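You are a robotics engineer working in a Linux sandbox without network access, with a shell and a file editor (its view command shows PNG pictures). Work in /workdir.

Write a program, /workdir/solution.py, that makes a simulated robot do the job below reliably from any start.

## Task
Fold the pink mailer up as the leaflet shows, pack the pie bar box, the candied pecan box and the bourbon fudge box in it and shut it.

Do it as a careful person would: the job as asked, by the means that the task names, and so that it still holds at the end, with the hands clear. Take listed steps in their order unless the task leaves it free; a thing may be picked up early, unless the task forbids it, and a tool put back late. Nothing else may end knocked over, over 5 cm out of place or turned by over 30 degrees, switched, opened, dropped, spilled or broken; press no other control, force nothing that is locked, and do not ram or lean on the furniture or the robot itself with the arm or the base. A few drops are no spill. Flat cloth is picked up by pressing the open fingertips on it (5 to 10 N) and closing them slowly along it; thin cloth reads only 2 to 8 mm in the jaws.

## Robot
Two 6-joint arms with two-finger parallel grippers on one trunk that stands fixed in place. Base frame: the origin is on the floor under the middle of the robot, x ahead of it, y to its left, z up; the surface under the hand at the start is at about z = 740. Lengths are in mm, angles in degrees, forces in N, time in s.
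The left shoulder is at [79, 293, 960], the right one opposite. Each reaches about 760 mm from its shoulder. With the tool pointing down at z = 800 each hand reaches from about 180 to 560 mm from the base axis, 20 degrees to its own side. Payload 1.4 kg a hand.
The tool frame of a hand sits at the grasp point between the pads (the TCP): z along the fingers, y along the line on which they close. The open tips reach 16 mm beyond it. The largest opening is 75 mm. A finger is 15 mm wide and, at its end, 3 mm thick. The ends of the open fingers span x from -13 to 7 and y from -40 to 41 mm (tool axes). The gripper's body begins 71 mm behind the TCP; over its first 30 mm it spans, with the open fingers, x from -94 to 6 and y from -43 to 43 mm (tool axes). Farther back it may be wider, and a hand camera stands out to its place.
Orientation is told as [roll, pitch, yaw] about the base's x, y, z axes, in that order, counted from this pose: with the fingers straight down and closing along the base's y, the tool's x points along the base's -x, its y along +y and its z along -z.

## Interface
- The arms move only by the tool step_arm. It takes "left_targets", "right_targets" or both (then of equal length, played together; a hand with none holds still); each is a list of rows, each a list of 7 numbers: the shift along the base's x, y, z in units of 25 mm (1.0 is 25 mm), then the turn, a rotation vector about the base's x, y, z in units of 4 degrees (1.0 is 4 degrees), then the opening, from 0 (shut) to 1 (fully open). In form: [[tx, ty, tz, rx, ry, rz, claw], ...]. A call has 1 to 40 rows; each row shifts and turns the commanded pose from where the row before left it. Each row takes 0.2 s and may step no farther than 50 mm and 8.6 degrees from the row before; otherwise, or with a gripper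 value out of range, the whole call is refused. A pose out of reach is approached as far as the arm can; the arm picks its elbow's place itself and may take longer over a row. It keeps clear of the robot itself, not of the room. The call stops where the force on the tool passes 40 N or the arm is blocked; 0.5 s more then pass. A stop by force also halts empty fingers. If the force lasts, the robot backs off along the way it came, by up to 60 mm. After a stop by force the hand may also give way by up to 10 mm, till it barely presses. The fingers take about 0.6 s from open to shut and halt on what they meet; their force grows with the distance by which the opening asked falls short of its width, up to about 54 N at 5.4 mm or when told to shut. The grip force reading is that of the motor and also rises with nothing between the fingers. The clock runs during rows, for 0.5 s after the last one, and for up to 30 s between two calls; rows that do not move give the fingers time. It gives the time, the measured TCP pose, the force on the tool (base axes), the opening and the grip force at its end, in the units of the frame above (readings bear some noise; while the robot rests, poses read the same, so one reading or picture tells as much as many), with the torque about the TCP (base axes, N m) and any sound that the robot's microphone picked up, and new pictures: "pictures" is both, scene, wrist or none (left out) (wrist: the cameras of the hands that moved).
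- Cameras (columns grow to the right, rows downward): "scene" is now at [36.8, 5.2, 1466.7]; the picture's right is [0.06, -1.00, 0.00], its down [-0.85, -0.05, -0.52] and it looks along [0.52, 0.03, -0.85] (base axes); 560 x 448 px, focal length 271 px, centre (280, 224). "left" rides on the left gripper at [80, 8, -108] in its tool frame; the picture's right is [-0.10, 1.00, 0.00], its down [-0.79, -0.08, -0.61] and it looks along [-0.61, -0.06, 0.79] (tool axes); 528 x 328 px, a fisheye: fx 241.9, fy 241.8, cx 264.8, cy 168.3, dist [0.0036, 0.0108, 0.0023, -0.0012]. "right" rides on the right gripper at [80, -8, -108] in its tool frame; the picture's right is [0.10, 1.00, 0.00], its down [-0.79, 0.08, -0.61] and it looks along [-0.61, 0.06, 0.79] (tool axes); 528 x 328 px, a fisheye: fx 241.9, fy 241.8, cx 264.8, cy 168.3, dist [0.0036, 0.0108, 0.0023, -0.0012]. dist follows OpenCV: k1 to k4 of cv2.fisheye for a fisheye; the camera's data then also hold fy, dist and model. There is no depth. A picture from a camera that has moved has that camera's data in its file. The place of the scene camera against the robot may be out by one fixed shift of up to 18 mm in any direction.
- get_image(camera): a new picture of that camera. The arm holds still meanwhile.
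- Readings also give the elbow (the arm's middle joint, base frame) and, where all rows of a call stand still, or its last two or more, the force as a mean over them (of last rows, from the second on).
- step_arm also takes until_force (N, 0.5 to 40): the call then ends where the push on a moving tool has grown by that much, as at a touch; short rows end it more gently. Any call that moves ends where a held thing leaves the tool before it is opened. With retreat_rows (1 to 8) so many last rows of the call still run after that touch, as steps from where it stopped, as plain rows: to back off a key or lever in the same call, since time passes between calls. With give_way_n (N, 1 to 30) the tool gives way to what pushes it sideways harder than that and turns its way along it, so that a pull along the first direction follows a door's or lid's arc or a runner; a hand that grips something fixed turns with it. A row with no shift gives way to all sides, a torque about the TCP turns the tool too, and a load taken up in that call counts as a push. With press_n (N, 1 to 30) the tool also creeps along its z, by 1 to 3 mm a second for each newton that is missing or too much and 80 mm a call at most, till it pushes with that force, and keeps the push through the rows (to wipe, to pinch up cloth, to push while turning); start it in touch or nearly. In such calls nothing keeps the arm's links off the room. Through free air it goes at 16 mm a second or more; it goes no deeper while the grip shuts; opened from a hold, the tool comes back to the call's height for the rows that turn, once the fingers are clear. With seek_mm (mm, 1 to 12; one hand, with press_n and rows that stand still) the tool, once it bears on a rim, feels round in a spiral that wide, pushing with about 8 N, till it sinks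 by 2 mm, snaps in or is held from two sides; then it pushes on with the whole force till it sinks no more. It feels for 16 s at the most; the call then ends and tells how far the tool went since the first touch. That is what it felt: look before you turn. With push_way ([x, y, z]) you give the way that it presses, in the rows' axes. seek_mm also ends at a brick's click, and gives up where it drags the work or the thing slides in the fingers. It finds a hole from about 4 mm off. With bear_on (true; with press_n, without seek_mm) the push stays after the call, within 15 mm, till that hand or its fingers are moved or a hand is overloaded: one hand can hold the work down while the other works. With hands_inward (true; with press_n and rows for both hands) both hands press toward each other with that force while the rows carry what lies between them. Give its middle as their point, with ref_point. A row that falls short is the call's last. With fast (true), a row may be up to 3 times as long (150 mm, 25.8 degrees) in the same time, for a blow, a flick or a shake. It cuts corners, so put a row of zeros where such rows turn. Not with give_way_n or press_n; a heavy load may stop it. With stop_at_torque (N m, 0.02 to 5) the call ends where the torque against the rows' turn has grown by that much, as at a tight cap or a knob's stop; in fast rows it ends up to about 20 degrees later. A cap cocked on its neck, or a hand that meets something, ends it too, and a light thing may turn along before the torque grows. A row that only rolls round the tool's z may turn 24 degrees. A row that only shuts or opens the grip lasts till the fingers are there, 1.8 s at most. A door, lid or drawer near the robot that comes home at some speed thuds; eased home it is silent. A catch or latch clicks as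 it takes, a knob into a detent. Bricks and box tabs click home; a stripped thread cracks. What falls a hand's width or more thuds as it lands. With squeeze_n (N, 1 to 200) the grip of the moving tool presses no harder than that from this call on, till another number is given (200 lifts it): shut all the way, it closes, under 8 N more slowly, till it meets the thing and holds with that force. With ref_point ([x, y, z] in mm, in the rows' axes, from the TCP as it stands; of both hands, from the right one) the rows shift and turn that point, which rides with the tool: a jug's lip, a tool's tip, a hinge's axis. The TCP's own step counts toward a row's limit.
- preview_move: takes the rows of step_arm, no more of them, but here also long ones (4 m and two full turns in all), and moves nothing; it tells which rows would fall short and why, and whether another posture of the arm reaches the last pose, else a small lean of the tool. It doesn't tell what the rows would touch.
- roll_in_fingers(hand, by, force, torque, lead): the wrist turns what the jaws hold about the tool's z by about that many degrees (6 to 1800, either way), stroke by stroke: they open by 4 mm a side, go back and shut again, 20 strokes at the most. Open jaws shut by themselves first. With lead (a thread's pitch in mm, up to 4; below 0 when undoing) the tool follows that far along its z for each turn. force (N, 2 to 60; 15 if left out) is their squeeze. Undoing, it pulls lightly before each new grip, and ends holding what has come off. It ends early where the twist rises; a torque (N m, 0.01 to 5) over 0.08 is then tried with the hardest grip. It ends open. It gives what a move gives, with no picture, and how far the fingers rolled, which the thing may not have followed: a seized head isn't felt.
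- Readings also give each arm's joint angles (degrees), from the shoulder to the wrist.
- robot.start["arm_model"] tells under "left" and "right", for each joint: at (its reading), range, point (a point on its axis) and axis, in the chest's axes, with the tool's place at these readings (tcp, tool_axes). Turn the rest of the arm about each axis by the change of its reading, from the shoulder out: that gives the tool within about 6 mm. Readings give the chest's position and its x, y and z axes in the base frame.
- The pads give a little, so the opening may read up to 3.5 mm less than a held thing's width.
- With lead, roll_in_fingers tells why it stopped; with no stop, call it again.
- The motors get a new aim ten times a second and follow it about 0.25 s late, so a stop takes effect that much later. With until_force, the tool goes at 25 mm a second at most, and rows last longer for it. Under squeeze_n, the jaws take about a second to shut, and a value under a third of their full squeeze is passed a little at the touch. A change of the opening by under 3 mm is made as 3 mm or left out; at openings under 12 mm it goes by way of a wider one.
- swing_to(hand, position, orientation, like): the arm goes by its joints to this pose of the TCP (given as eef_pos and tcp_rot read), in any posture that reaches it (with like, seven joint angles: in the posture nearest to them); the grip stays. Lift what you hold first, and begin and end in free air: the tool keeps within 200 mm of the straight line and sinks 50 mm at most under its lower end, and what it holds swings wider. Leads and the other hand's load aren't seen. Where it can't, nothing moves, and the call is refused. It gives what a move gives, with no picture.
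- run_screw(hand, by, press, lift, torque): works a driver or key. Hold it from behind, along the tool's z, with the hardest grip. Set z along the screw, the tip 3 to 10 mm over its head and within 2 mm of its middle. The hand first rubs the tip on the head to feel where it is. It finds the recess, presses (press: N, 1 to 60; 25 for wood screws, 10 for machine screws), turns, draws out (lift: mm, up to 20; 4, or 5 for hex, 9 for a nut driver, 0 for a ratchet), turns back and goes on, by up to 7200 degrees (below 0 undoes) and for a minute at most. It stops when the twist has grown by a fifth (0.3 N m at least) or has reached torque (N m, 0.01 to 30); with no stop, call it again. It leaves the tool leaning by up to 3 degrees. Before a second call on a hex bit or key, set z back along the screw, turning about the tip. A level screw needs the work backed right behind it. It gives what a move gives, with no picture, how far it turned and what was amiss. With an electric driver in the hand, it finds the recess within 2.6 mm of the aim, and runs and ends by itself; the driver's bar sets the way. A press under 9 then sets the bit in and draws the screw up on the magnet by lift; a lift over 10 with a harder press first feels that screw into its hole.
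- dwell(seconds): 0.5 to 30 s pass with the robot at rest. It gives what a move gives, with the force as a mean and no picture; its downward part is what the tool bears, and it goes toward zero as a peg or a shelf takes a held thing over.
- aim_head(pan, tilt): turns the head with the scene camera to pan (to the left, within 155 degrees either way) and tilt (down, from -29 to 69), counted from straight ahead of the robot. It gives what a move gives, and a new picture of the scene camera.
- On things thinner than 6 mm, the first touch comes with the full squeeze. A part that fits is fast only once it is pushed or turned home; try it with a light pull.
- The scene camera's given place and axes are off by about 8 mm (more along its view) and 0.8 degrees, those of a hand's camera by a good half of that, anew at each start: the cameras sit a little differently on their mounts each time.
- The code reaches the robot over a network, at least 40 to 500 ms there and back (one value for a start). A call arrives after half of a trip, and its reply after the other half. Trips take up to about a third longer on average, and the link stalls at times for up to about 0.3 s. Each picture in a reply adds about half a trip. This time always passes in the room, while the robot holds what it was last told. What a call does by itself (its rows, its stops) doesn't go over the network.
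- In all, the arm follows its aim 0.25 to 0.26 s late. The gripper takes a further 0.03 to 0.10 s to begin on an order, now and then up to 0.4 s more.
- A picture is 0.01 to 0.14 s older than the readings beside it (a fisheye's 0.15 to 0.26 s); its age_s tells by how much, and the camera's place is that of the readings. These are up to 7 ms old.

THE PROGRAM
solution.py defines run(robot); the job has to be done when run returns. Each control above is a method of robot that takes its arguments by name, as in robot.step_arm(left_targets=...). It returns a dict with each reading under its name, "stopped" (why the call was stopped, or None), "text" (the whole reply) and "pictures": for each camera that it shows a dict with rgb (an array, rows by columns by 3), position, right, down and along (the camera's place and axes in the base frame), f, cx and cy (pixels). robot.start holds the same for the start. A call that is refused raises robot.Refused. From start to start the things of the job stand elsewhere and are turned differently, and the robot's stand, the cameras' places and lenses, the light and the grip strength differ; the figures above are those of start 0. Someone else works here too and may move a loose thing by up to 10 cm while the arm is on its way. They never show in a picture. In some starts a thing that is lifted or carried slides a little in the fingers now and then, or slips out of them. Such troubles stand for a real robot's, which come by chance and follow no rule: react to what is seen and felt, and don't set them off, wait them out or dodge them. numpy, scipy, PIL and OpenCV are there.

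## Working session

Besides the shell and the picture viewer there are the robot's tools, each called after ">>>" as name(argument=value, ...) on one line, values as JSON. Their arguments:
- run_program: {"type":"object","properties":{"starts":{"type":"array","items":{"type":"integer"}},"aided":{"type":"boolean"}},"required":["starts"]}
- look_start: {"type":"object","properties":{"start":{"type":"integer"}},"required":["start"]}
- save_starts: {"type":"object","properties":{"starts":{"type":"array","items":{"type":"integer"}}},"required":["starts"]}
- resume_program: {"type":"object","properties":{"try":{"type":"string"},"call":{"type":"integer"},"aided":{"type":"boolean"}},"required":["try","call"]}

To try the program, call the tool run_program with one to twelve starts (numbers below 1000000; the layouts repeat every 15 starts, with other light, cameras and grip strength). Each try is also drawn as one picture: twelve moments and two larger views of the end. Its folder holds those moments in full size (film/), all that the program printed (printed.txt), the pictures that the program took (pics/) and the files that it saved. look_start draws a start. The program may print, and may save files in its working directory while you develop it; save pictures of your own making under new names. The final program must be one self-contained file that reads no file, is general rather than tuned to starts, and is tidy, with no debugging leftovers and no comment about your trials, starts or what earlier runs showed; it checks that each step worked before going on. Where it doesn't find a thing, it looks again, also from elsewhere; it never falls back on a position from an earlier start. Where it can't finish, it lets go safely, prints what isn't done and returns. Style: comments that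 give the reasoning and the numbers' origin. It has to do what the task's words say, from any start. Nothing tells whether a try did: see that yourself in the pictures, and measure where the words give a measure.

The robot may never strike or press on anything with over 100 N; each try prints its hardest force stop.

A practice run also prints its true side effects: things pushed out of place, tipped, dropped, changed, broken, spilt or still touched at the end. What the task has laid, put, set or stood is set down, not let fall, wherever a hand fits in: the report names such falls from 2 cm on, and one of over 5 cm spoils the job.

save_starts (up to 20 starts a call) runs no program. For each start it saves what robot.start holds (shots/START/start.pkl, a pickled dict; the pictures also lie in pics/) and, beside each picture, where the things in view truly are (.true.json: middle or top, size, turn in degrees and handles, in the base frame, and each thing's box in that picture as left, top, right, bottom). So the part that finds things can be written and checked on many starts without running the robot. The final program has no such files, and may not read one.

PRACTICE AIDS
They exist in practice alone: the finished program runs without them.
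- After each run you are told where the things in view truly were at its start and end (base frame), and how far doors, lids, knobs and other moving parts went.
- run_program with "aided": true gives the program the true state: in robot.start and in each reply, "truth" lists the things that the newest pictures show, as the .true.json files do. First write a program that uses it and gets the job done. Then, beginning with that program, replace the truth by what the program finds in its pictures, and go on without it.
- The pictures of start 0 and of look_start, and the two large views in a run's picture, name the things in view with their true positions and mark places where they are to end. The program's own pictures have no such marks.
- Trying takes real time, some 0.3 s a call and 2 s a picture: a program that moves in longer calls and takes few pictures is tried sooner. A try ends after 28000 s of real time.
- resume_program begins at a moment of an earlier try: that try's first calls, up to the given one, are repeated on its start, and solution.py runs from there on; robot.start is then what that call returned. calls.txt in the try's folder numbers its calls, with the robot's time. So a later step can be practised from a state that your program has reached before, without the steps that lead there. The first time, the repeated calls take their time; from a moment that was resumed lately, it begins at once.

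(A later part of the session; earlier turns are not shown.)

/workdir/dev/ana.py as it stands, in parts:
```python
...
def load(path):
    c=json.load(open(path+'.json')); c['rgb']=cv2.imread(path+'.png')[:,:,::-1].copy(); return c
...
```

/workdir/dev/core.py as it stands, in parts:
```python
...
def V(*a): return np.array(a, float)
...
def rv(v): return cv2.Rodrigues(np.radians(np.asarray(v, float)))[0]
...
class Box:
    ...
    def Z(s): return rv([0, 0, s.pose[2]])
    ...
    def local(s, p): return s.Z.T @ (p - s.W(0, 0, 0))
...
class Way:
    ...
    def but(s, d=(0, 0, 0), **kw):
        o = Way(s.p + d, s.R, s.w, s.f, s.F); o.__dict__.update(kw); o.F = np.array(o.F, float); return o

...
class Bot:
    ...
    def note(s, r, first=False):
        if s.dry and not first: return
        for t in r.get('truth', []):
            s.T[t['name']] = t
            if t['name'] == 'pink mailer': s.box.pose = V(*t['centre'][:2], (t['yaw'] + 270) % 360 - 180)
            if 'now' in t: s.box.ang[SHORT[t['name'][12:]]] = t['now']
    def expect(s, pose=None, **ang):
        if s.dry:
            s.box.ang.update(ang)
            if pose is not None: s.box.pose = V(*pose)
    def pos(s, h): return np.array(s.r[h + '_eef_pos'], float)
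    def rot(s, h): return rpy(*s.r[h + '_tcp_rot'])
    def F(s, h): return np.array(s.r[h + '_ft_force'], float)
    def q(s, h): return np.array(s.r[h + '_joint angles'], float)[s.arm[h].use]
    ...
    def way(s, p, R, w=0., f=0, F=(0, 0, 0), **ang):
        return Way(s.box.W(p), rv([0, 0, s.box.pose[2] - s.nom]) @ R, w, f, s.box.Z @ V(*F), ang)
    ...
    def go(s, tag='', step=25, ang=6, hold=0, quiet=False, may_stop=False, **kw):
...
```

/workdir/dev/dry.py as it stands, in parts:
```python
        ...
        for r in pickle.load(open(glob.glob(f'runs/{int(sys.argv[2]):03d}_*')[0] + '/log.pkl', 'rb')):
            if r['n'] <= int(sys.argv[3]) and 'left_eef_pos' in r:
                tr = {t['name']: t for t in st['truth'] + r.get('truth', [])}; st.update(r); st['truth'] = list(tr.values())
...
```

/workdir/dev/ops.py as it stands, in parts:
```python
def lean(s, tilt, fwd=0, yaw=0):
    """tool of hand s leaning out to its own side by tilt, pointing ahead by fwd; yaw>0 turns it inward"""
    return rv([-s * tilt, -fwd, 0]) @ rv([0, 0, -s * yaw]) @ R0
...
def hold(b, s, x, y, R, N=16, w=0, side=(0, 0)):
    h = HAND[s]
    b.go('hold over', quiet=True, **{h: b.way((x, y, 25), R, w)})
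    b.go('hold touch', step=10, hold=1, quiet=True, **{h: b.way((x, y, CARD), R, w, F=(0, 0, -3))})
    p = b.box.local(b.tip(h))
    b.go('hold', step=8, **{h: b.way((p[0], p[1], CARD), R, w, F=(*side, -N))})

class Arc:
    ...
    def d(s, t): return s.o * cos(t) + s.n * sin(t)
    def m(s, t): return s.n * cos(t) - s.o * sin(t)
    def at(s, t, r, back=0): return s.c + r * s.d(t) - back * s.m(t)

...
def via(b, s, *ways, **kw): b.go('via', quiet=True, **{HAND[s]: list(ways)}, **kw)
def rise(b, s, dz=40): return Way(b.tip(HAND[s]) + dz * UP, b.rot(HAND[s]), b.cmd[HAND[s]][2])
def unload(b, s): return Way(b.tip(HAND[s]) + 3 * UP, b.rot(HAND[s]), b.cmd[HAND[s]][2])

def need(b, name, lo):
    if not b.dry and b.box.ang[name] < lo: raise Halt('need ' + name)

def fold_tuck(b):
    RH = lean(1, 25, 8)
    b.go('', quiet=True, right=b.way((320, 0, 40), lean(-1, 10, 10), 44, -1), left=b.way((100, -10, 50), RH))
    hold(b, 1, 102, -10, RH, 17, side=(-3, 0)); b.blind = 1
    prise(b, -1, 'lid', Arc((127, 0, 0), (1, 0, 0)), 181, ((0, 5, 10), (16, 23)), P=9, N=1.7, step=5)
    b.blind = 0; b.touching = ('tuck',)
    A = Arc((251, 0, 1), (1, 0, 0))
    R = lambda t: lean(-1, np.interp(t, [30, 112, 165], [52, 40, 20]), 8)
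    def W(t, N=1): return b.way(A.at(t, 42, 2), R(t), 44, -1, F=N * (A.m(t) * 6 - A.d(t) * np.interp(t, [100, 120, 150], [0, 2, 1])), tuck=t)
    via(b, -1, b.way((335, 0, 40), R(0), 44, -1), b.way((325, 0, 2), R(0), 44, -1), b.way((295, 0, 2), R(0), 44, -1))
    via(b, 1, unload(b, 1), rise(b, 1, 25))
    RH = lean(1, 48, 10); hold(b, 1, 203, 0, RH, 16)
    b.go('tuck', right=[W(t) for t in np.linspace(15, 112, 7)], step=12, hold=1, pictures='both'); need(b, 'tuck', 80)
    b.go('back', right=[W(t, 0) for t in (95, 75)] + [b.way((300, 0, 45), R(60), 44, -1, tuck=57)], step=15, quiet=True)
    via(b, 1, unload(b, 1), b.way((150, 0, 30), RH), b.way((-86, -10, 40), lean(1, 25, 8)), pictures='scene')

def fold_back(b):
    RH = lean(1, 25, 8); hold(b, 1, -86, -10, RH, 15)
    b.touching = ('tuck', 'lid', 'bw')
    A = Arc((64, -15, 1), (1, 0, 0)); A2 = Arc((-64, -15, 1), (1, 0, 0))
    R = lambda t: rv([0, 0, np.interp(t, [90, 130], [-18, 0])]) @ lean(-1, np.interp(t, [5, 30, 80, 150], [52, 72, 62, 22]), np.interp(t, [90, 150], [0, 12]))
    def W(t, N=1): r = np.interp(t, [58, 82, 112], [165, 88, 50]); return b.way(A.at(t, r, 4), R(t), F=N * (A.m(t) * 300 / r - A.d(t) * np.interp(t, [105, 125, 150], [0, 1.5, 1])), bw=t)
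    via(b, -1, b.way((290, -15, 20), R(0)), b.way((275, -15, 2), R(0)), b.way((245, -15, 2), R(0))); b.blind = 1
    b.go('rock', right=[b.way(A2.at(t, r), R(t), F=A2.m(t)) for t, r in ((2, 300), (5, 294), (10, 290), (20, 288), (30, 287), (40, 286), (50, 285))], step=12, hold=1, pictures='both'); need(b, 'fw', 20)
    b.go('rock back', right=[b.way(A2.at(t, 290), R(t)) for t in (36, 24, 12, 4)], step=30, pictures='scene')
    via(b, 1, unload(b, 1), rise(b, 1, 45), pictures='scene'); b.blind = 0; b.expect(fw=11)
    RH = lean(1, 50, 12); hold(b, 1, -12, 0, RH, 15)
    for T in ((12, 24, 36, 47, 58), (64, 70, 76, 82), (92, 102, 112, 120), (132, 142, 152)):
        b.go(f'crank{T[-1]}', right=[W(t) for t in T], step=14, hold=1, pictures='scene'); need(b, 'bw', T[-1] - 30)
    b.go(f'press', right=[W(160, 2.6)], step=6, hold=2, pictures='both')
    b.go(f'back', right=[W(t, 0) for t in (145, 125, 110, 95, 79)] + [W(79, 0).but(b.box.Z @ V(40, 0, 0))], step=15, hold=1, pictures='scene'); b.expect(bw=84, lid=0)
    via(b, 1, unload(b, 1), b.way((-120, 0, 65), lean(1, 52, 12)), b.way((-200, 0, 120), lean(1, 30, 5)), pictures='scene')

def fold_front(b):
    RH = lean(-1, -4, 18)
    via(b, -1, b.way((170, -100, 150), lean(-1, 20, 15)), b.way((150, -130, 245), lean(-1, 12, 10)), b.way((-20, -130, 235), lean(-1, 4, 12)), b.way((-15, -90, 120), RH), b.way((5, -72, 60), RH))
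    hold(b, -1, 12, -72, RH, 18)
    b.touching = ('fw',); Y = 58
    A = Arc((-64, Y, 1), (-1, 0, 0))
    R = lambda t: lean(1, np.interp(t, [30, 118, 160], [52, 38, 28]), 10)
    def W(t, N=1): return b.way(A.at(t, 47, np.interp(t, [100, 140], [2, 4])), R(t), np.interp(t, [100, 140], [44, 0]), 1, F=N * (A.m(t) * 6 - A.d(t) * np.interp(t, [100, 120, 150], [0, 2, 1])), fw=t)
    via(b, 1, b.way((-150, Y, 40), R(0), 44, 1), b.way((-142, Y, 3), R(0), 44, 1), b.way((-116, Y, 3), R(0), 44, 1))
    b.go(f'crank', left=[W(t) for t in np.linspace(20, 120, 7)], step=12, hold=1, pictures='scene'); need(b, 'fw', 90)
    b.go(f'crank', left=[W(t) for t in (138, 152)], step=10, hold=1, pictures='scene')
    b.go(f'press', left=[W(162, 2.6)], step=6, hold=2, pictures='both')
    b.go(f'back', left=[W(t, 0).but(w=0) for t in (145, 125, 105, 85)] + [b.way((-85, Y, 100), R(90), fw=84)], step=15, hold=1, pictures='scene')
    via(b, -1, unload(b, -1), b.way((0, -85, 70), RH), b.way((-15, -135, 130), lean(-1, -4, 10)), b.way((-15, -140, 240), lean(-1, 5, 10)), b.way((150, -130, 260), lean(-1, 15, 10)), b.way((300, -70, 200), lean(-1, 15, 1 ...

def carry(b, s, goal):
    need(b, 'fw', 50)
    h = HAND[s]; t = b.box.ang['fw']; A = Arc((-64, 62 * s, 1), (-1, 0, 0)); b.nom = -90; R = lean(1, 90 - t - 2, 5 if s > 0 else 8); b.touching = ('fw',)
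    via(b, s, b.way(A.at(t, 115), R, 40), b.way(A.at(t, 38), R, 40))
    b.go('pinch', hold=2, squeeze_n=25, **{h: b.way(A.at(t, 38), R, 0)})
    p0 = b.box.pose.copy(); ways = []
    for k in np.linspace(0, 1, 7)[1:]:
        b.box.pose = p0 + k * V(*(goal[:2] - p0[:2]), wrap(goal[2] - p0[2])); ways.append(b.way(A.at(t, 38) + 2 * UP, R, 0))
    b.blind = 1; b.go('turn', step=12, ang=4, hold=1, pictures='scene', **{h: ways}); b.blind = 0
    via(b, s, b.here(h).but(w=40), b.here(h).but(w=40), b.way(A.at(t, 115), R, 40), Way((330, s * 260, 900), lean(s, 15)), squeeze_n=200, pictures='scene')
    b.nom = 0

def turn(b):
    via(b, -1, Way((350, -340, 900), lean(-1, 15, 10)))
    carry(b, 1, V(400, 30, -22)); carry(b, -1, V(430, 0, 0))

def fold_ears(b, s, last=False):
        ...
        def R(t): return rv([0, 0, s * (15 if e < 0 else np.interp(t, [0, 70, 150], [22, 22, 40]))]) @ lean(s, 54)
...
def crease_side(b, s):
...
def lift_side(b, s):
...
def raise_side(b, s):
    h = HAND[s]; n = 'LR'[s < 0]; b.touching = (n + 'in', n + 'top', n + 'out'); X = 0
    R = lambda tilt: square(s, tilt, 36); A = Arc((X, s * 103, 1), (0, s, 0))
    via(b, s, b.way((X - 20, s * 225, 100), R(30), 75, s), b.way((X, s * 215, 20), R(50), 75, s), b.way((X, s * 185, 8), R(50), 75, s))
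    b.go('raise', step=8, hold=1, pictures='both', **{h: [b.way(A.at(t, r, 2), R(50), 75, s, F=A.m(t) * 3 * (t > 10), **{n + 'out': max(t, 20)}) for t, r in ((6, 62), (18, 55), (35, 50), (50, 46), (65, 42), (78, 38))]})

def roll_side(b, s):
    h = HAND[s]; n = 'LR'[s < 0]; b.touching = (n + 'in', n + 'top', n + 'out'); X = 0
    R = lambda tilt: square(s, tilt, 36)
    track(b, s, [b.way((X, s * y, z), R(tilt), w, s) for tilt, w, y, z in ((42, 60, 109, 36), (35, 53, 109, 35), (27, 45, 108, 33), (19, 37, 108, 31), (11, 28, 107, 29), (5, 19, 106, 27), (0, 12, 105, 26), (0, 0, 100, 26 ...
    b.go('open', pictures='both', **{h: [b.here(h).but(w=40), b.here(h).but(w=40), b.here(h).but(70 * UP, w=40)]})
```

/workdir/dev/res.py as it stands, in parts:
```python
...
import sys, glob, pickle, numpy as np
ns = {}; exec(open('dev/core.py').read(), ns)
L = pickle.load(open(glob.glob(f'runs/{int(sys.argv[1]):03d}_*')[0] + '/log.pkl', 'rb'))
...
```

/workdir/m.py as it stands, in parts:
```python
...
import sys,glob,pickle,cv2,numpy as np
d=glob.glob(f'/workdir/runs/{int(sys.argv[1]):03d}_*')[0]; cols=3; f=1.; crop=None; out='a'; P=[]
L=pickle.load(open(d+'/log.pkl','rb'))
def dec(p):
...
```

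>>> resume_program(try="026_start10", call=9, aided=true)

```text
start 10: the program ran to its end; ended at 44 s after 11 calls; force stops 1, the hardest at 40 N; side effects: pie box back is still touched; picture: runs/039_start10/film.png
truly, at the start (base frame, mm): pink mailer middle [403.0, 2.0, 741.0], turned -95.0 degrees; pie bar box middle [452.0, 451.0, 750.0], turned -39.0 degrees; pink mailer inside top [407.0, 2.0, 743.0], turned -95.0 degrees; candied pecan box middle [526.0, 282.0, 750.0], turned -170.0 degrees; bourbon fudge box middle [488.0, -385.0, 750.0], turned -78.0 degrees; pink mailer left front ear middle [320.0, 139.0, 741.0], turned to -0.0 degrees (shut 90.0, open 0.0); pink mailer left inner wall middle [421.0, 206.0, 741.0], turned to 0.0 degrees (shut 90.0, open 0.0); pink mailer left wall top middle [418.0, 171.0, 741.0], turned to 0.0 degrees (shut 90.0, open 0.0); pink mailer left outer wall middle [415.0, 137.0, 741.0], turned to 0.0 degrees (shut 90.0, open 0.0); pink mailer right front ear middle [297.0, -117.0, 741.0], turned to -0.0 degrees (shut 90.0, open 0.0); pink mailer front wall middle [308.0, 11.0, 741.0], turned to 0.0 degrees (shut 90.0, open 0.0); pink mailer left back ear middle [508.0, 122.0, 741.0], turned to 0.0 degrees (shut 90.0, open 0.0); pink mailer right outer wall middle [390.0, -132.0, 741.0], turned to 0.0 degrees (shut 90.0, open 0.0); pink mailer right wall top middle [387.0, -167.0, 741.0], turned to 0.0 degrees (shut 90.0, open 0.0); pink mailer right inner wall middle [384.0, -201.0, 741.0], turned to 0.0 degrees (shut 90.0, open 0.0); pink mailer back wall middle [498.0, -7.0, 741.0], turned to -0.0 degrees (shut 90.0, open 0.0)
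truly, at the end (base frame, mm): pink mailer middle [394.0, 23.0, 742.0], turned -178.0 degrees; pie bar box middle [452.0, 451.0, 750.0], turned -39.0 degrees; pink mailer inside top [394.0, 19.0, 743.0], turned -178.0 degrees; candied pecan box middle [526.0, 282.0, 750.0], turned -170.0 degrees; bourbon fudge box middle [488.0, -385.0, 750.0], turned -78.0 degrees; pink mailer back wall middle [397.0, -73.0, 741.0], turned to -0.0 degrees (shut 90.0, open 0.0); pink mailer tuck flap middle [404.0, -257.0, 750.0], turned to 0.3 degrees (shut 90.0, open 0.0); pink mailer lid middle [401.0, -167.0, 745.0], turned to 3.0 degrees (shut 90.0, open 0.0); pink mailer right back ear middle [268.0, -76.0, 742.0], turned to 0.1 degrees (shut 90.0, open 0.0); pink mailer left back ear middle [526.0, -67.0, 742.0], turned to 0.2 degrees (shut 90.0, open 0.0); pink mailer right lid wing middle [285.0, -172.0, 745.0], turned to 0.1 degrees (shut 90.0, open 0.0); pink mailer right outer wall middle [259.0, 18.0, 742.0], turned to 0.0 degrees (shut 90.0, open 0.0); pink mailer left lid wing middle [516.0, -164.0, 745.0], turned to 0.1 degrees (shut 90.0, open 0.0); pink mailer left outer wall middle [528.0, 28.0, 742.0], turned to 0.0 degrees (shut 90.0, open 0.0); pink mailer right wall top middle [224.0, 16.0, 742.0], turned to 0.1 degrees (shut 90.0, open 0.0); pink mailer front wall middle [390.0, 118.0, 742.0], turned to 0.0 degrees (shut 90.0, open 0.0)
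truly, parts that move: pink mailer left front ear turns from 90 (shut) to 0 (open) degrees: -0 at the start, -0 to -0 on the way, -0 at the end; pink mailer left inner wall turns from 90 (shut) to 0 (open) degrees: 0 at the start, 0 to 0.2 on the way, 0.2 at the end; pink mailer left wall top turns from 90 (shut) to 0 (open) degrees: 0 at the start, -0.1 to 0 on the way, -0.1 at the end; pink mailer left outer wall turns from 90 (shut) to 0 (open) degrees: 0 at the start, 0 to 0 on the way, 0 at the end; pink mailer right front ear turns from 90 (shut) to 0 (open) degrees: -0 at the start, -0 to -0 on the way, -0 at the end; pink mailer front wall turns from 90 (shut) to 0 (open) degrees: 0 at the start, 0 to 0 on the way, 0 at the end; pink mailer left back ear turns from 90 (shut) to 0 (open) degrees: 0 at the start, 0 to 0.2 on the way, 0.2 at the end; pink mailer right outer wall turns from 90 (shut) to 0 (open) degrees: 0 at the start, 0 to 0 on the way, 0 at the end
13 hold l[94,-18,1]F[2,-0,21] M394,24,-88 
15 edge touch r[299,-1,4]F[-3,-1,8] M394,24,-88 
16 edge push r[283,-2,4]F[3,-7,10] M394,24,-88 
   z0 1.9 off -2.8 dz -1.4
17 prise r[280,-0,36]F[3,-8,-1] M394,24,-88 lid=9 tuck=3
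18 prise r[269,-0,75]F[-0,-8,-0] M394,24,-88 lid=20 tuck=6
19 prise off r[293,3,90]F[1,-0,-2] M394,24,-88 lid=3
20 via r[295,-3,19]F[-1,1,0] M394,23,-88 lid=3 stopped in row 12 (right hand): the force on the tool passed its limit at 40 N (the readings are from after the stop); the command
HALT via
```

```bash
cd /workdir && python3 - <<'E'
s=open('dev/ops.py').read()
s=s.replace("((0, 5, 10), (16, 23))","((0, 5, 10), (17, 24, 29))")
s=s.replace("b.way((325, 0, 2), R(0), 44, -1), b.way((295, 0, 2), R(0), 44, -1))","b.way((325, 0, 9), R(0), 44, -1), b.way((295, 0, 8), R(0), 44, -1))")
s=s.replace("b.way((275, -15, 2), R(0)), b.way((245, -15, 2), R(0)))","b.way((275, -15, 8), R(0)), b.way((245, -15, 8), R(0)))")
s=s.replace("for t, r in ((2, 300), (5, 294), (10, 290), (20, 288), (30, 287), (40, 286), (50, 285))]","for t, r in ((2, 303), (5, 294), (10, 290), (20, 288), (30, 280), (40, 265), (50, 250), (58, 240))]")
s=s.replace("right=[b.way(A2.at(t, 290), R(t)) for t in (36, 24, 12, 4)]","right=[b.way(A2.at(t, r), R(t)) for t, r in ((45, 260), (30, 280), (15, 290), (5, 295))]")
s=s.replace("b.way((-142, Y, 3), R(0), 44, 1), b.way((-116, Y, 3), R(0), 44, 1))","b.way((-142, Y, 8), R(0), 44, 1), b.way((-116, Y, 8), R(0), 44, 1))")
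s=s.replace("b.expect(fw=11)","b.expect(fw=20)")
open('dev/ops.py','w').write(s)
E
./mk e20 10 26 9 | head -12
```

```text
  ! 25 tuck ARMS 25@11 /13
  ! 36 hold touch l body-fw 1@2 /4
  ! 38 crank58 r body-tuck 0@0 /14
  ! 41 crank152 l wrist-tuck 1@1; l body-tuck 0@4; l body-lid 0@4; l cam-tuck 0@4 /6
  ! 42 press l cam-lid 0@0; l cam-Rwing 0@1 /4
  ! 43 back l wrist-tuck 2@1 /14
  ! 46 hold over r PLATE 19@0 /2
  ! 47 hold touch r wrist-tuck 6@2 /4
  ! 54 via r PLATE 12@2 /27
  ! 65 hold over r wrist-tuck 7@1 /2
  ! 66 hold touch r wrist-tuck 2@1 /4
  ! 74 Lbe l finger-Lfe 1@5; l body-Lfe 1@7; l body-Lwing 1@7 /9
```

>>> resume_program(try="026_start10", call=9, aided=true)

```text
start 10: the program ran to its end; ended at 114 s after 41 calls; force stops 0; side effects: pie box is still touched; pie box front is still touched; picture: runs/040_start10/film.png
truly, at the start (base frame, mm): pink mailer middle [403.0, 2.0, 741.0], turned -95.0 degrees; pie bar box middle [452.0, 451.0, 750.0], turned -39.0 degrees; pink mailer inside top [407.0, 2.0, 743.0], turned -95.0 degrees; candied pecan box middle [526.0, 282.0, 750.0], turned -170.0 degrees; bourbon fudge box middle [488.0, -385.0, 750.0], turned -78.0 degrees; pink mailer left front ear middle [320.0, 139.0, 741.0], turned to -0.0 degrees (shut 90.0, open 0.0); pink mailer left inner wall middle [421.0, 206.0, 741.0], turned to 0.0 degrees (shut 90.0, open 0.0); pink mailer left wall top middle [418.0, 171.0, 741.0], turned to 0.0 degrees (shut 90.0, open 0.0); pink mailer left outer wall middle [415.0, 137.0, 741.0], turned to 0.0 degrees (shut 90.0, open 0.0); pink mailer right front ear middle [297.0, -117.0, 741.0], turned to -0.0 degrees (shut 90.0, open 0.0); pink mailer front wall middle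 [308.0, 11.0, 741.0], turned to 0.0 degrees (shut 90.0, open 0.0); pink mailer left back ear middle [508.0, 122.0, 741.0], turned to 0.0 degrees (shut 90.0, open 0.0); pink mailer right outer wall middle [390.0, -132.0, 741.0], turned to 0.0 degrees (shut 90.0, open 0.0); pink mailer right wall top middle [387.0, -167.0, 741.0], turned to 0.0 degrees (shut 90.0, open 0.0); pink mailer right inner wall middle [384.0, -201.0, 741.0], turned to 0.0 degrees (shut 90.0, open 0.0); pink mailer back wall middle [498.0, -7.0, 741.0], turned to -0.0 degrees (shut 90.0, open 0.0)
truly, at the end (base frame, mm): pink mailer middle [402.0, 49.0, 741.0], turned 173.0 degrees; pie bar box middle [452.0, 451.0, 750.0], turned -39.0 degrees; pink mailer inside top [401.0, 45.0, 743.0], turned 173.0 degrees; candied pecan box middle [526.0, 282.0, 750.0], turned -170.0 degrees; bourbon fudge box middle [488.0, -385.0, 750.0], turned -78.0 degrees; pink mailer front wall middle [412.0, 126.0, 770.0], turned to 64.9 degrees (shut 90.0, open 0.0); pink mailer right outer wall middle [268.0, 66.0, 742.0], turned to 0.7 degrees (shut 90.0, open 0.0); pink mailer right back ear middle [265.0, -12.0, 769.0], turned to -9.7 degrees (shut 90.0, open 0.0); pink mailer left front ear middle [539.0, 109.0, 769.0], turned to 0.1 degrees (shut 90.0, open 0.0); pink mailer back wall middle [393.0, -24.0, 772.0], turned to 72.6 degrees (shut 90.0, open 0.0); pink mailer right wall top middle [233.0, 71.0, 742.0], turned to 1.1 degrees (shut 90.0, open 0.0); pink mailer right front ear middle [284.0, 142.0, 769.0], turned to 0.2 degrees (shut 90.0, open 0.0); pink mailer right inner wall middle [199.0, 75.0, 744.0], turned to 1.2 degrees (shut 90.0, open 0.0); pink mailer left outer wall middle [536.0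, 32.0, 742.0], turned to 0.0 degrees (shut 90.0, open 0.0); pink mailer right lid wing middle [274.0, -39.0, 862.0], turned to 0.1 degrees (shut 90.0, open 0.0); pink mailer lid middle [389.0, -53.0, 861.0], turned to -1.2 degrees (shut 90.0, open 0.0)
truly, parts that move: pink mailer left front ear turns from 90 (shut) to 0 (open) degrees: -0 at the start, -0 to 0.2 on the way, 0.1 at the end; pink mailer left inner wall turns from 90 (shut) to 0 (open) degrees: 0 at the start, 0 to 0.2 on the way, 0.2 at the end; pink mailer left wall top turns from 90 (shut) to 0 (open) degrees: 0 at the start, -0.1 to 0 on the way, -0.1 at the end; pink mailer left outer wall turns from 90 (shut) to 0 (open) degrees: 0 at the start, -0.1 to 1.6 on the way, 0 at the end; pink mailer right front ear turns from 90 (shut) to 0 (open) degrees: -0 at the start, -0 to 0.2 on the way, 0.2 at the end; pink mailer front wall turns from 90 (shut) to 0 (open) degrees: 0 at the start, 0 to 65 on the way, 64.9 at the end; pink mailer left back ear turns from 90 (shut) to 0 (open) degrees: 0 at the start, -26.5 to 0.2 on the way, -9.7 at the end; pink mailer right outer wall turns from 90 (shut) to 0 (open) degrees: 0 at the start, -3.3 to 2.1 on the way, 0.7 at the end
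13 hold l[95,-18,2]F[1,0,21] M394,24,-88 
15 edge touch r[299,-1,4]F[0,-1,9] M394,24,-88 
16 edge push r[286,-1,3]F[2,-10,11] M394,24,-88 
   z0 2.2 off 0.4 dz -1.7
17 prise r[281,-0,36]F[-0,-8,-2] M394,24,-88 lid=9 tuck=3
18 prise r[261,-0,93]F[-0,-6,-1] M394,24,-88 lid=27 tuck=6
19 prise off r[286,3,110]F[-0,0,-1] M394,24,-88 lid=5
24 hold l[200,-5,3]F[-0,3,20] M392,20,-87,t5 lid=5 tuck=14
25 tuck r[218,-2,54]F[3,-3,1] M392,20,-87,t5 lid=5 tuck=113
30 hold l[-90,-14,2]F[1,-0,14] M391,30,-88 lid=5 tuck=56
32 rock r[90,-18,204]F[1,-2,-2] M391,56,-87,t47 Rout=-3 bw=11 fw=46 lid=17 tuck=55
33 rock back r[208,-22,29]F[-1,-1,3] M394,36,-86,t11 Lout=2 Rout=2 fw=11 lid=10 tuck=57
37 hold l[-15,-3,1]F[1,-1,13] M395,68,-88 bw=4 fw=15 lid=12 tuck=56
38 crank58 r[156,-15,139]F[-0,-1,-2] M395,68,-88 bw=42 fw=15 lid=22 tuck=56
39 crank82 r[79,-15,90]F[-2,-4,2] M395,68,-88 bw=76 fw=15 lid=15 tuck=55
40 crank120 r[43,-16,44]F[-2,-5,2] M395,68,-88 bw=112 fw=15 lid=10 tuck=55
41 crank152 r[28,-17,31]F[-1,-8,15] M395,68,-88 Lbe=-6 Rbe=-6 bw=138 fw=15 lid=-6 tuck=53
42 press r[25,-19,25]F[1,-7,26] M395,68,-88 Lbe=-26 Rbe=-26 bw=146 fw=15 lid=-18 tuck=54
43 back r[127,-14,96]F[1,1,-2] M395,69,-88 Rbe=-10 bw=74 fw=15 tuck=52
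48 hold r[14,-75,4]F[-2,-1,20] M395,69,-88 Lbe=-10 Rbe=-10 bw=74 fw=15
50 crank l[-69,52,46]F[-0,5,1] M402,49,263 Rbe=-10 bw=73 fw=65
HALT need fw
```

```bash
cd /workdir && cat > st.py <<'E'
#!/usr/bin/env python3
# ./st.py RUN a b : all logged calls a..b with box pose, tips (box frame), forces
import sys,glob,pickle,numpy as np
ns={}; exec(open('dev/core.py').read(),ns)
L=pickle.load(open(glob.glob(f'runs/{int(sys.argv[1]):03d}_*')[0]+'/log.pkl','rb')); B=ns['Box']()
for r in L:
    a=''
    for t in r.get('truth',[]):
        if t['name']=='pink mailer': B.pose=np.array([*t['centre'][:2],t['yaw']+90.]); a=f"M{B.pose.round().astype(int).tolist()}t{t['tilt']} "+a
        if 'now' in t and abs(t['now'])>1.5: a+=f"{ns['SHORT'][t['name'][12:]]}={t['now']:.0f} "
    if int(sys.argv[2])<=r['n']<=int(sys.argv[3]) and 'left_eef_pos' in r:
        o=''
        for h in ('left','right'):
            p=np.array(r[h+'_eef_pos'])+ns['rpy'](*r[h+'_tcp_rot'])@ns['TIP']
            o+=h[0]+str(B.local(p).round().astype(int).tolist()).replace(' ','')+str((B.Z.T@r[h+'_ft_force']).round().astype(int).tolist()).replace(' ','')+f"w{r[h+'_width']:.0f} "
        print(r['n'],r['tag'],o,a)
E
chmod +x st.py; ./st.py 40 24 50; ./m.py 040 25s 32s 33s 34s 42s 42l 44s 50s c=4
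```

```text
24 hold l[200,-5,3][-3,0,20]w0 r[281,-4,20][1,0,-3]w44  M[392, 20, -87]t5 lid=5 tuck=14 
25 tuck l[200,-5,3][-4,1,19]w0 r[218,-2,54][3,3,1]w44  M[392, 20, -87]t5 lid=5 tuck=113 
26 back l[200,-5,3][-4,1,19]w0 r[285,-2,60][-1,-3,1]w44  M[392, 20, -87]t5 lid=5 tuck=56 
27 via l[-75,-13,41][1,0,-2]w0 r[295,3,60][-2,-2,1]w44  M[391, 30, -88]t0 tuck=56 lid=5 
28 hold over l[-87,-12,27][1,-1,2]w0 r[295,3,60][-1,-2,1]w44  M[391, 30, -88]t0 tuck=56 lid=5 
29 hold touch l[-89,-13,4][0,1,5]w0 r[295,3,60][-1,-2,1]w44  M[391, 30, -88]t0 tuck=56 lid=5 
30 hold l[-90,-14,2][0,1,14]w0 r[295,3,60][0,-1,1]w44  M[391, 30, -88]t0 tuck=56 lid=5 
31 via l[-90,-14,2][1,1,12]w0 r[249,-16,4][5,2,-2]w0  M[391, 30, -88]t0 tuck=56 lid=5 
32 rock l[-68,-14,2][-3,1,18]w0 r[90,-18,204][2,1,-2]w0  M[391, 56, -87]t47 fw=46 lid=17 tuck=55 bw=11 Rout=-3 
33 rock back l[-87,-14,2][-1,1,14]w0 r[208,-22,29][1,-1,3]w0  M[394, 36, -86]t11 fw=11 lid=10 tuck=57 Rout=2 Lout=2 
34 via l[-53,-20,47][0,-1,-2]w0 r[241,-17,29][-1,-2,2]w0  M[395, 68, -88]t3 tuck=56 fw=15 lid=10 
35 hold over l[-14,1,26][0,1,1]w0 r[241,-17,29][0,-2,1]w0  M[395, 68, -88]t3 tuck=56 lid=10 fw=15 
36 hold touch l[-13,-2,4][-1,-2,7]w0 r[241,-17,28][0,-1,1]w0  M[395, 68, -88]t0 tuck=56 fw=15 lid=12 bw=4 
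37 hold l[-15,-3,1][1,1,13]w0 r[241,-17,28][-1,-2,0]w0  M[395, 68, -88]t0 tuck=56 fw=15 lid=12 bw=4 
38 crank58 l[-14,-3,1][1,1,14]w0 r[156,-15,139][1,0,-2]w0  M[395, 68, -88]t0 tuck=56 lid=22 fw=15 bw=42 
39 crank82 l[-14,-4,1][1,1,13]w0 r[79,-15,90][4,-2,2]w0  M[395, 68, -88]t0 lid=15 bw=76 fw=15 tuck=55 
40 crank120 l[-14,-4,1][1,2,13]w0 r[43,-16,44][5,-3,2]w0  M[395, 68, -88]t0 bw=112 fw=15 lid=10 tuck=55 
41 crank152 l[-15,-4,1][3,1,12]w0 r[28,-17,31][8,-1,15]w0  M[395, 68, -88]t0 bw=138 fw=15 lid=-6 Rbe=-6 tuck=53 Lbe=-6 
42 press l[-15,-4,1][2,1,12]w0 r[25,-19,25][7,0,26]w0  M[395, 68, -88]t0 bw=146 fw=15 lid=-18 Rbe=-26 tuck=54 Lbe=-26 
43 back l[-13,-4,1][1,1,13]w0 r[127,-14,96][-1,1,-2]w0  M[395, 69, -88]t0 fw=15 bw=74 tuck=52 Rbe=-10 
44 via l[-198,0,119][0,0,-2]w0 r[127,-14,96][-1,1,-2]w0  M[395, 69, -88]t0 bw=74 tuck=52 Rbe=-10 fw=15 Lbe=-10 
45 via l[-198,0,119][0,0,-1]w0 r[6,-71,62][0,0,1]w0  M[395, 69, -88]t0 Rbe=-10 bw=74 fw=15 tuck=52 
46 hold over l[-198,0,119][0,1,-1]w0 r[12,-72,27][-2,0,0]w0  M[395, 69, -88]t0 Rbe=-10 bw=74 fw=15 tuck=52 
47 hold touch l[-198,0,119][1,1,-1]w0 r[13,-74,6][1,0,9]w0  M[395, 69, -88]t0 Rbe=-10 bw=74 fw=15 Lbe=-10 
48 hold l[-198,0,119][1,1,-1]w0 r[14,-75,4][1,-2,20]w0  M[395, 69, -88]t0 Rbe=-10 bw=74 fw=15 Lbe=-10 
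49 via l[-101,55,25][-1,2,-1]w43 r[14,-75,4][-1,0,20]w0  M[395, 69, -88]t0 fw=15 Rbe=-10 bw=74 
50 crank l[-69,52,46][-5,-1,1]w22 r[11,-79,4][1,-1,20]w0  M[402, 49, 263]t0 fw=65 Rbe=-10 bw=73 
```

View /workdir/tmp/a.png

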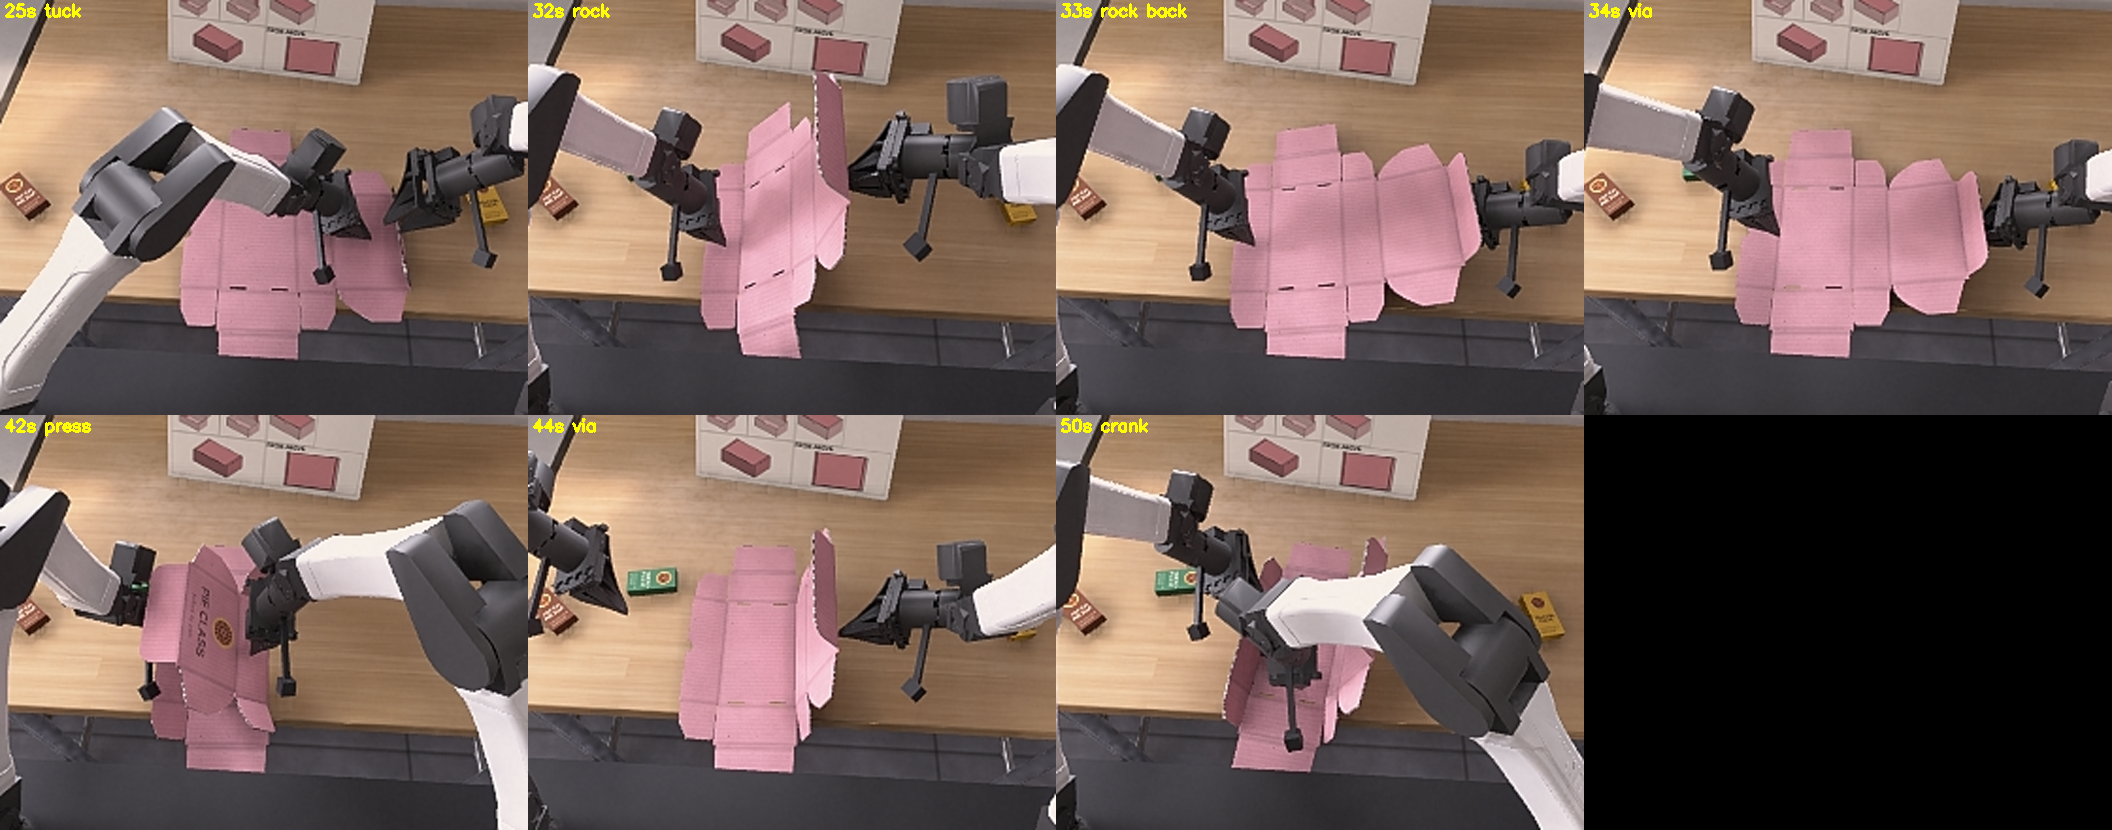

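```bash
cd /workdir
python3 - <<'E'
s=open('dev/core.py').read()
s=s.replace("if t['name'] == 'pink mailer': s.box.pose","if t['name'] == 'pink mailer' and t['tilt'] < 8: s.box.pose")
open('dev/core.py','w').write(s)
s=open('dev/ops.py').read()
a=s.index("def fold_back"); b=s.index("def carry")
s=s[:a]+'''def under_lid(t): return rv([0, 0, np.interp(t, [90, 130], [-18, 0])]) @ lean(-1, np.interp(t, [5, 30, 80, 150], [52, 72, 62, 22]), np.interp(t, [90, 150], [0, 12]))

def rock(b):
    RH = lean(1, 25, 8); hold(b, 1, -86, -10, RH, 15)
    b.touching = ('tuck', 'lid', 'bw'); R = under_lid
    A = Arc((-64, -15, 1), (1, 0, 0))
    via(b, -1, b.way((290, -15, 20), R(0)), b.way((275, -15, 8), R(0)), b.way((245, -15, 8), R(0))); b.blind = 1
    b.go('rock', right=[b.way(A.at(t, r), R(t), F=A.m(t)) for t, r in ((2, 303), (5, 294), (10, 290), (20, 288), (30, 280), (40, 265), (50, 250), (58, 240))], step=12, hold=1, pictures='both'); need(b, 'fw', 20)
    b.go('rock back', right=[b.way(A.at(t, r), R(t)) for t, r in ((45, 262), (30, 285), (15, 300), (8, 320))] + [b.way((310, -15, 50), R(0))], step=30, pictures='scene')
    via(b, 1, unload(b, 1), rise(b, 1, 45), pictures='scene'); b.blind = 0; b.expect(fw=16, lid=10)

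def fold_front(b):
    RH = lean(-1, 42, 12); Y = 5
    A = Arc((-64, Y, 1), (-1, 0, 0))
    R = lambda t: lean(1, np.interp(t, [30, 118, 150], [52, 38, 42]), 10)
    b.go('', quiet=True, right=[b.way((290, -15, 110), lean(-1, 45, 10)), b.way((60, -15, 70), RH)], left=[b.way((-150, Y + 20, 50), R(0), 44, 1)])
    hold(b, -1, 10, -5, RH, 16)
    b.touching = ('fw',)
    def W(t, N=1): return b.way(A.at(t, 47, np.interp(t, [110, 140], [2, 4])) + V(0, 20, 0), R(t), np.interp(t, [112, 140], [44, 0]), 1, F=N * (A.m(t) * 5 - A.d(t) * np.interp(t, [100, 120, 150], [0, 2, 1])), fw=t)
    via(b, 1, b.way((-142, Y + 20, 8), R(0), 44, 1), b.way((-116, Y + 20, 8), R(0), 44, 1))
    b.go(f'crank', left=[W(t) for t in np.linspace(20, 112, 7)], step=10, hold=1, pictures='scene'); need(b, 'fw', 90)
    b.go(f'crank', left=[W(t) for t in (126, 140, 152)], step=10, hold=1, pictures='scene')
    b.go(f'press', left=[W(162, 3.6)], step=6, hold=2, pictures='both')
    b.go(f'ease', left=[W(155, 2.6)], step=6, pictures='both')
    return [W(t, 0).but(w=0) for t in (145, 125, 105, 85)] + [b.way((-120, Y, 60), R(90), fw=84), b.way((-220, Y, 100), R(90))]

def fold_back(b, leave):
    b.touching = ('tuck', 'lid', 'bw', 'fw'); R = under_lid
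    A = Arc((64, 0, 1), (1, 0, 0))
    def W(t, N=1): r = np.interp(t, [58, 82, 112], [165, 88, 50]); return b.way(A.at(t, r, 4), R(t), F=N * (A.m(t) * 300 / r - A.d(t) * np.interp(t, [105, 125, 150], [0, 1.5, 1])), bw=t)
    via(b, -1, unload(b, -1), b.way((60, 0, 70), lean(-1, 42, 12)), b.way((290, 0, 110), R(0)), b.way((320, 0, 60), R(0)), b.way((290, 0, 20), R(0)), b.way((275, 0, 8), R(0)), b.way((245, 0, 8), R(0)), pictures='scene')
    for T in ((4, 12, 24, 36, 47, 58), (64, 70, 76, 82), (92, 102, 112, 120), (132, 142, 152)):
        b.go(f'crank{T[-1]}', right=[W(t) for t in T], step=14, hold=1, pictures='scene'); need(b, 'bw', T[-1] - 30)
    b.go('leave', left=leave, step=15, pictures='scene')
    b.go(f'press', right=[W(163, 3)], step=6, hold=2, pictures='both')
    b.go(f'back', right=[W(t, 0) for t in (145, 125, 110, 95, 79)] + [W(79, 0).but(b.box.Z @ V(40, 0, 0))], step=15, hold=1, pictures='scene'); b.expect(bw=84, lid=0)

'''+s[b:]
open('dev/ops.py','w').write(s)
E
cat > dev/e20.py <<'E'
def job(b):
    b.nom = -90
    rock(b); fold_back(b, fold_front(b)); turn(b); fold_ears(b, 1)
    via(b, -1, unload(b, -1), b.way((-35, -50, 120), lean(-1, 20, 28))); fold_ears(b, -1, True)
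    crease_side(b, -1); b.expect(Rin=87, Rtop=11); lift_side(b, -1); raise_side(b, -1); roll_side(b, -1)
E
./mk e20 10 40 27 | head -14
```

```text
  ! 31 via r body-tuck 8@5 /6
  ! 44 via r body-tuck 6@22 /23
  ! 45 crank58 r body-tuck 0@0 /17
  ! 47 crank120 l body-tuck 0@6 /8
  ! 48 crank152 l body-lid 0@2; l body-Lwing 0@0; l cam-tuck 0@2; l finger-Lwing 0@2; l cam-lid 3@3; l cam-Rwing 5@3 /6
  ! 62 hold over r wrist-tuck 7@1 /2
  ! 63 hold touch r wrist-tuck 3@1 /4
  ! 71 Lbe l finger-Lfe 1@5; l body-Lfe 1@7; l body-Lwing 1@7 /9
  ! 76 hold over l wrist-tuck 7@1 /2
  ! 77 hold touch l wrist-tuck 3@0 /4
  ! 83 upright l body-fw 5@8 /10
  ! 87 Rbe r finger-Rfe 1@5; r body-Rfe 1@7; r body-Rwing 1@7 /9
  ! 89 upright l wrist-tuck 1@8; r body-Rwing 0@6; r finger-Rwing 0@7 /10
  ! 108 lift r wrist-tuck 5@8 /10
```

>>> resume_program(try="040_start10", call=27, aided=true)

```text
start 10: the program ran to its end; ended at 269 s after 84 calls; force stops 1, the hardest at 40 N; side effects: pie box is still touched; picture: runs/041_start10/film.png
truly, at the start (base frame, mm): pink mailer middle [403.0, 2.0, 741.0], turned -95.0 degrees; pie bar box middle [452.0, 451.0, 750.0], turned -39.0 degrees; pink mailer inside top [407.0, 2.0, 743.0], turned -95.0 degrees; candied pecan box middle [526.0, 282.0, 750.0], turned -170.0 degrees; bourbon fudge box middle [488.0, -385.0, 750.0], turned -78.0 degrees; pink mailer left front ear middle [320.0, 139.0, 741.0], turned to -0.0 degrees (shut 90.0, open 0.0); pink mailer left inner wall middle [421.0, 206.0, 741.0], turned to 0.0 degrees (shut 90.0, open 0.0); pink mailer left wall top middle [418.0, 171.0, 741.0], turned to 0.0 degrees (shut 90.0, open 0.0); pink mailer left outer wall middle [415.0, 137.0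, 741.0], turned to 0.0 degrees (shut 90.0, open 0.0); pink mailer right front ear middle [297.0, -117.0, 741.0], turned to -0.0 degrees (shut 90.0, open 0.0); pink mailer front wall middle [308.0, 11.0, 741.0], turned to 0.0 degrees (shut 90.0, open 0.0); pink mailer left back ear middle [508.0, 122.0, 741.0], turned to 0.0 degrees (shut 90.0, open 0.0); pink mailer right outer wall middle [390.0, -132.0, 741.0], turned to 0.0 degrees (shut 90.0, open 0.0); pink mailer right wall top middle [387.0, -167.0, 741.0], turned to 0.0 degrees (shut 90.0, open 0.0); pink mailer right inner wall middle [384.0, -201.0, 741.0], turned to 0.0 degrees (shut 90.0, open 0.0); pink mailer back wall middle [498.0, -7.0, 741.0], turned to -0.0 degrees (shut 90.0, open 0.0)
truly, at the end (base frame, mm): pink mailer middle [442.0, 6.0, 741.0], turned -88.0 degrees; pie bar box middle [452.0, 451.0, 750.0], turned -39.0 degrees; pink mailer inside top [446.0, 6.0, 743.0], turned -88.0 degrees; candied pecan box middle [510.0, 316.0, 750.0], turned 177.0 degrees; bourbon fudge box middle [488.0, -385.0, 750.0], turned -78.0 degrees; pink mailer right inner wall middle [449.0, -153.0, 788.0], turned to 86.9 degrees (shut 90.0, open 0.0); pink mailer right wall top middle [449.0, -161.0, 758.0], turned to 10.9 degrees (shut 90.0, open 0.0); pink mailer right outer wall middle [447.0, -128.0, 749.0], turned to 13.7 degrees (shut 90.0, open 0.0); pink mailer front wall middle [378.0, 4.0, 773.0], turned to 89.9 degrees (shut 90.0, open 0.0); pink mailer right front ear middle [411.0, -97.0, 772.0], turned to 85.3 degrees (shut 90.0, open 0.0); pink mailer left front ear middle [402.0, 108.0, 772.0], turned to 83.8 degrees (shut 90.0, open 0.0); pink mailer right back ear middle [489.0, -95.0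, 777.0], turned to 83.6 degrees (shut 90.0, open 0.0); pink mailer left back ear middle [480.0, 113.0, 777.0], turned to 78.9 degrees (shut 90.0, open 0.0); pink mailer back wall middle [512.0, 9.0, 772.0], turned to 77.9 degrees (shut 90.0, open 0.0); pink mailer left outer wall middle [436.0, 141.0, 742.0], turned to 0.1 degrees (shut 90.0, open 0.0); pink mailer right lid wing middle [541.0, -105.0, 865.0], turned to -1.1 degrees (shut 90.0, open 0.0)
truly, parts that move: pink mailer left front ear turns from 90 (shut) to 0 (open) degrees: -0 at the start, -56.6 to 163.2 on the way, 83.8 at the end; pink mailer left inner wall turns from 90 (shut) to 0 (open) degrees: 0 at the start, 0 to 0.2 on the way, 0 at the end; pink mailer left wall top turns from 90 (shut) to 0 (open) degrees: 0 at the start, -0.2 to 0 on the way, 0 at the end; pink mailer left outer wall turns from 90 (shut) to 0 (open) degrees: 0 at the start, -0.1 to 1.5 on the way, 0.1 at the end; pink mailer right front ear turns from 90 (shut) to 0 (open) degrees: -0 at the start, -56.6 to 165.9 on the way, 85.3 at the end; pink mailer front wall turns from 90 (shut) to 0 (open) degrees: 0 at the start, 0 to 155.6 on the way, 89.9 at the end; pink mailer left back ear turns from 90 (shut) to 0 (open) degrees: 0 at the start, -29.9 to 154 on the way, 78.9 at the end; pink mailer right outer wall turns from 90 (shut) to 0 (open) degrees: 0 at the start, -3.6 to 46.4 on the way, 13.7 at the end
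 hold l[-22,27,4]F[-2,5,24] M435,3,1 Lbe=79 Lfe=84 Rfe=-31 bw=71 fw=84
80 Rfe r[-29,-115,24]F[-1,-2,2] M439,8,2 Lbe=79 Lfe=84 Rbe=-13 Rfe=70 bw=72 fw=88
81 Rfe r[-50,-57,22]F[4,-0,-2] M439,8,2 Lbe=79 Lfe=84 Rbe=-13 Rfe=166 bw=72 fw=86
82 back r[-20,-148,30]F[0,-0,-2] M439,8,2 Lbe=79 Lfe=84 Rbe=-13 Rfe=85 bw=72 fw=86
83 upright r[-80,-83,32]F[-10,-8,5] M440,8,2 Lbe=79 Lfe=84 Rbe=-13 Rfe=85 bw=72 fw=92
86 Rbe r[24,-109,29]F[3,-2,-2] M440,8,2 Lbe=79 Lfe=84 Rbe=82 Rfe=85 bw=82 fw=92
87 Rbe r[50,-58,28]F[-3,-2,2] M440,8,2 Lbe=79 Lfe=84 Rbe=163 Rfe=85 bw=72 fw=92
88 back r[22,-148,30]F[-1,0,-2] M440,8,2 Lbe=79 Lfe=84 Rbe=84 Rfe=85 bw=72 fw=92
89 upright r[73,-86,28]F[1,-1,-1] M440,8,2 Lbe=79 Lfe=84 Rbe=84 Rfe=85 Rwing=-12 bw=92 fw=92
93 edge touch r[-0,-220,4]F[3,-1,8] M440,8,2 Lbe=79 Lfe=84 Rbe=84 Rfe=85 bw=79 fw=92 lid=-3
94 edge push r[-1,-206,4]F[-0,-11,10] M440,8,2 Lbe=79 Lfe=84 Rbe=84 Rfe=85 bw=79 fw=92 lid=-3
   z0 2.0 off -5.3 dz -1.6
95 prise r[1,-204,19]F[-0,-12,-0] M440,8,2 Lbe=79 Lfe=84 Rbe=84 Rfe=85 Rin=6 Rtop=6 bw=79 fw=92 lid=-3
96 prise r[0,-193,43]F[0,-12,4] M440,8,2 Lbe=79 Lfe=84 Rbe=84 Rfe=85 Rin=23 Rtop=14 bw=79 fw=92
97 prise r[1,-151,59]F[-4,-4,1] M440,8,2 Lbe=79 Lfe=84 Rbe=84 Rfe=85 Rin=70 Rout=4 Rtop=13 bw=79 fw=92
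98 prise r[-0,-139,59]F[-3,-4,2] M440,8,2 Lbe=79 Lfe=84 Rbe=84 Rfe=85 Rin=82 Rout=5 Rtop=13 bw=79 fw=92
99 off r[1,-247,82]F[0,-0,2] M440,8,2 Lbe=79 Lfe=84 Rbe=84 Rfe=85 Rin=40 bw=79 fw=91
101 edge r[-0,-173,36]F[-1,-4,2] M440,8,2 Lbe=79 Lfe=84 Rbe=84 Rfe=85 Rin=77 Rout=4 Rtop=9 bw=79 fw=91
102 fold r[-0,-146,22]F[-0,-4,2] M440,8,2 Lbe=79 Lfe=84 Rbe=84 Rfe=85 Rin=139 Rtop=10 bw=79 fw=91
103 fold r[-1,-139,8]F[-1,-6,11] M440,8,2 Lbe=79 Lfe=84 Rbe=84 Rfe=85 Rin=154 Rtop=26 bw=79 fw=91
104 press r[-1,-140,6]F[1,-9,18] M440,8,2 Lbe=79 Lfe=84 Rbe=84 Rfe=85 Rin=154 Rtop=26 bw=79 fw=91
105 back r[0,-218,41]F[2,0,-0] M440,8,2 Lbe=79 Lfe=84 Rbe=84 Rfe=85 Rin=87 Rtop=11 bw=79 fw=91 lid=-3
107 pinch r[-12,-168,42]F[2,2,-0] M440,7,2 Lbe=79 Lfe=84 Rbe=84 Rfe=85 Rin=84 Rtop=9 bw=79 fw=91
108 lift r[-14,-131,89]F[-6,-5,-2] M440,7,2 Lbe=79 Lfe=84 Rbe=84 Rfe=87 Rin=55 Rout=46 Rtop=9 bw=78 fw=90
109 let go r[-11,-148,116]F[4,1,-1] M440,7,2 Lbe=79 Lfe=84 Rbe=84 Rfe=85 Rin=71 Rout=18 Rtop=11 bw=78 fw=90
111 raise r[-0,-146,38]F[-0,-1,3] M442,6,2 Lbe=79 Lfe=84 Rbe=84 Rfe=85 Rin=87 Rout=14 Rtop=11 bw=78 fw=90 stopped in row 4 (right hand): the force on the tool passed its limit at 40 N (the readings are from after the stop); the commande
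HALT raise
```

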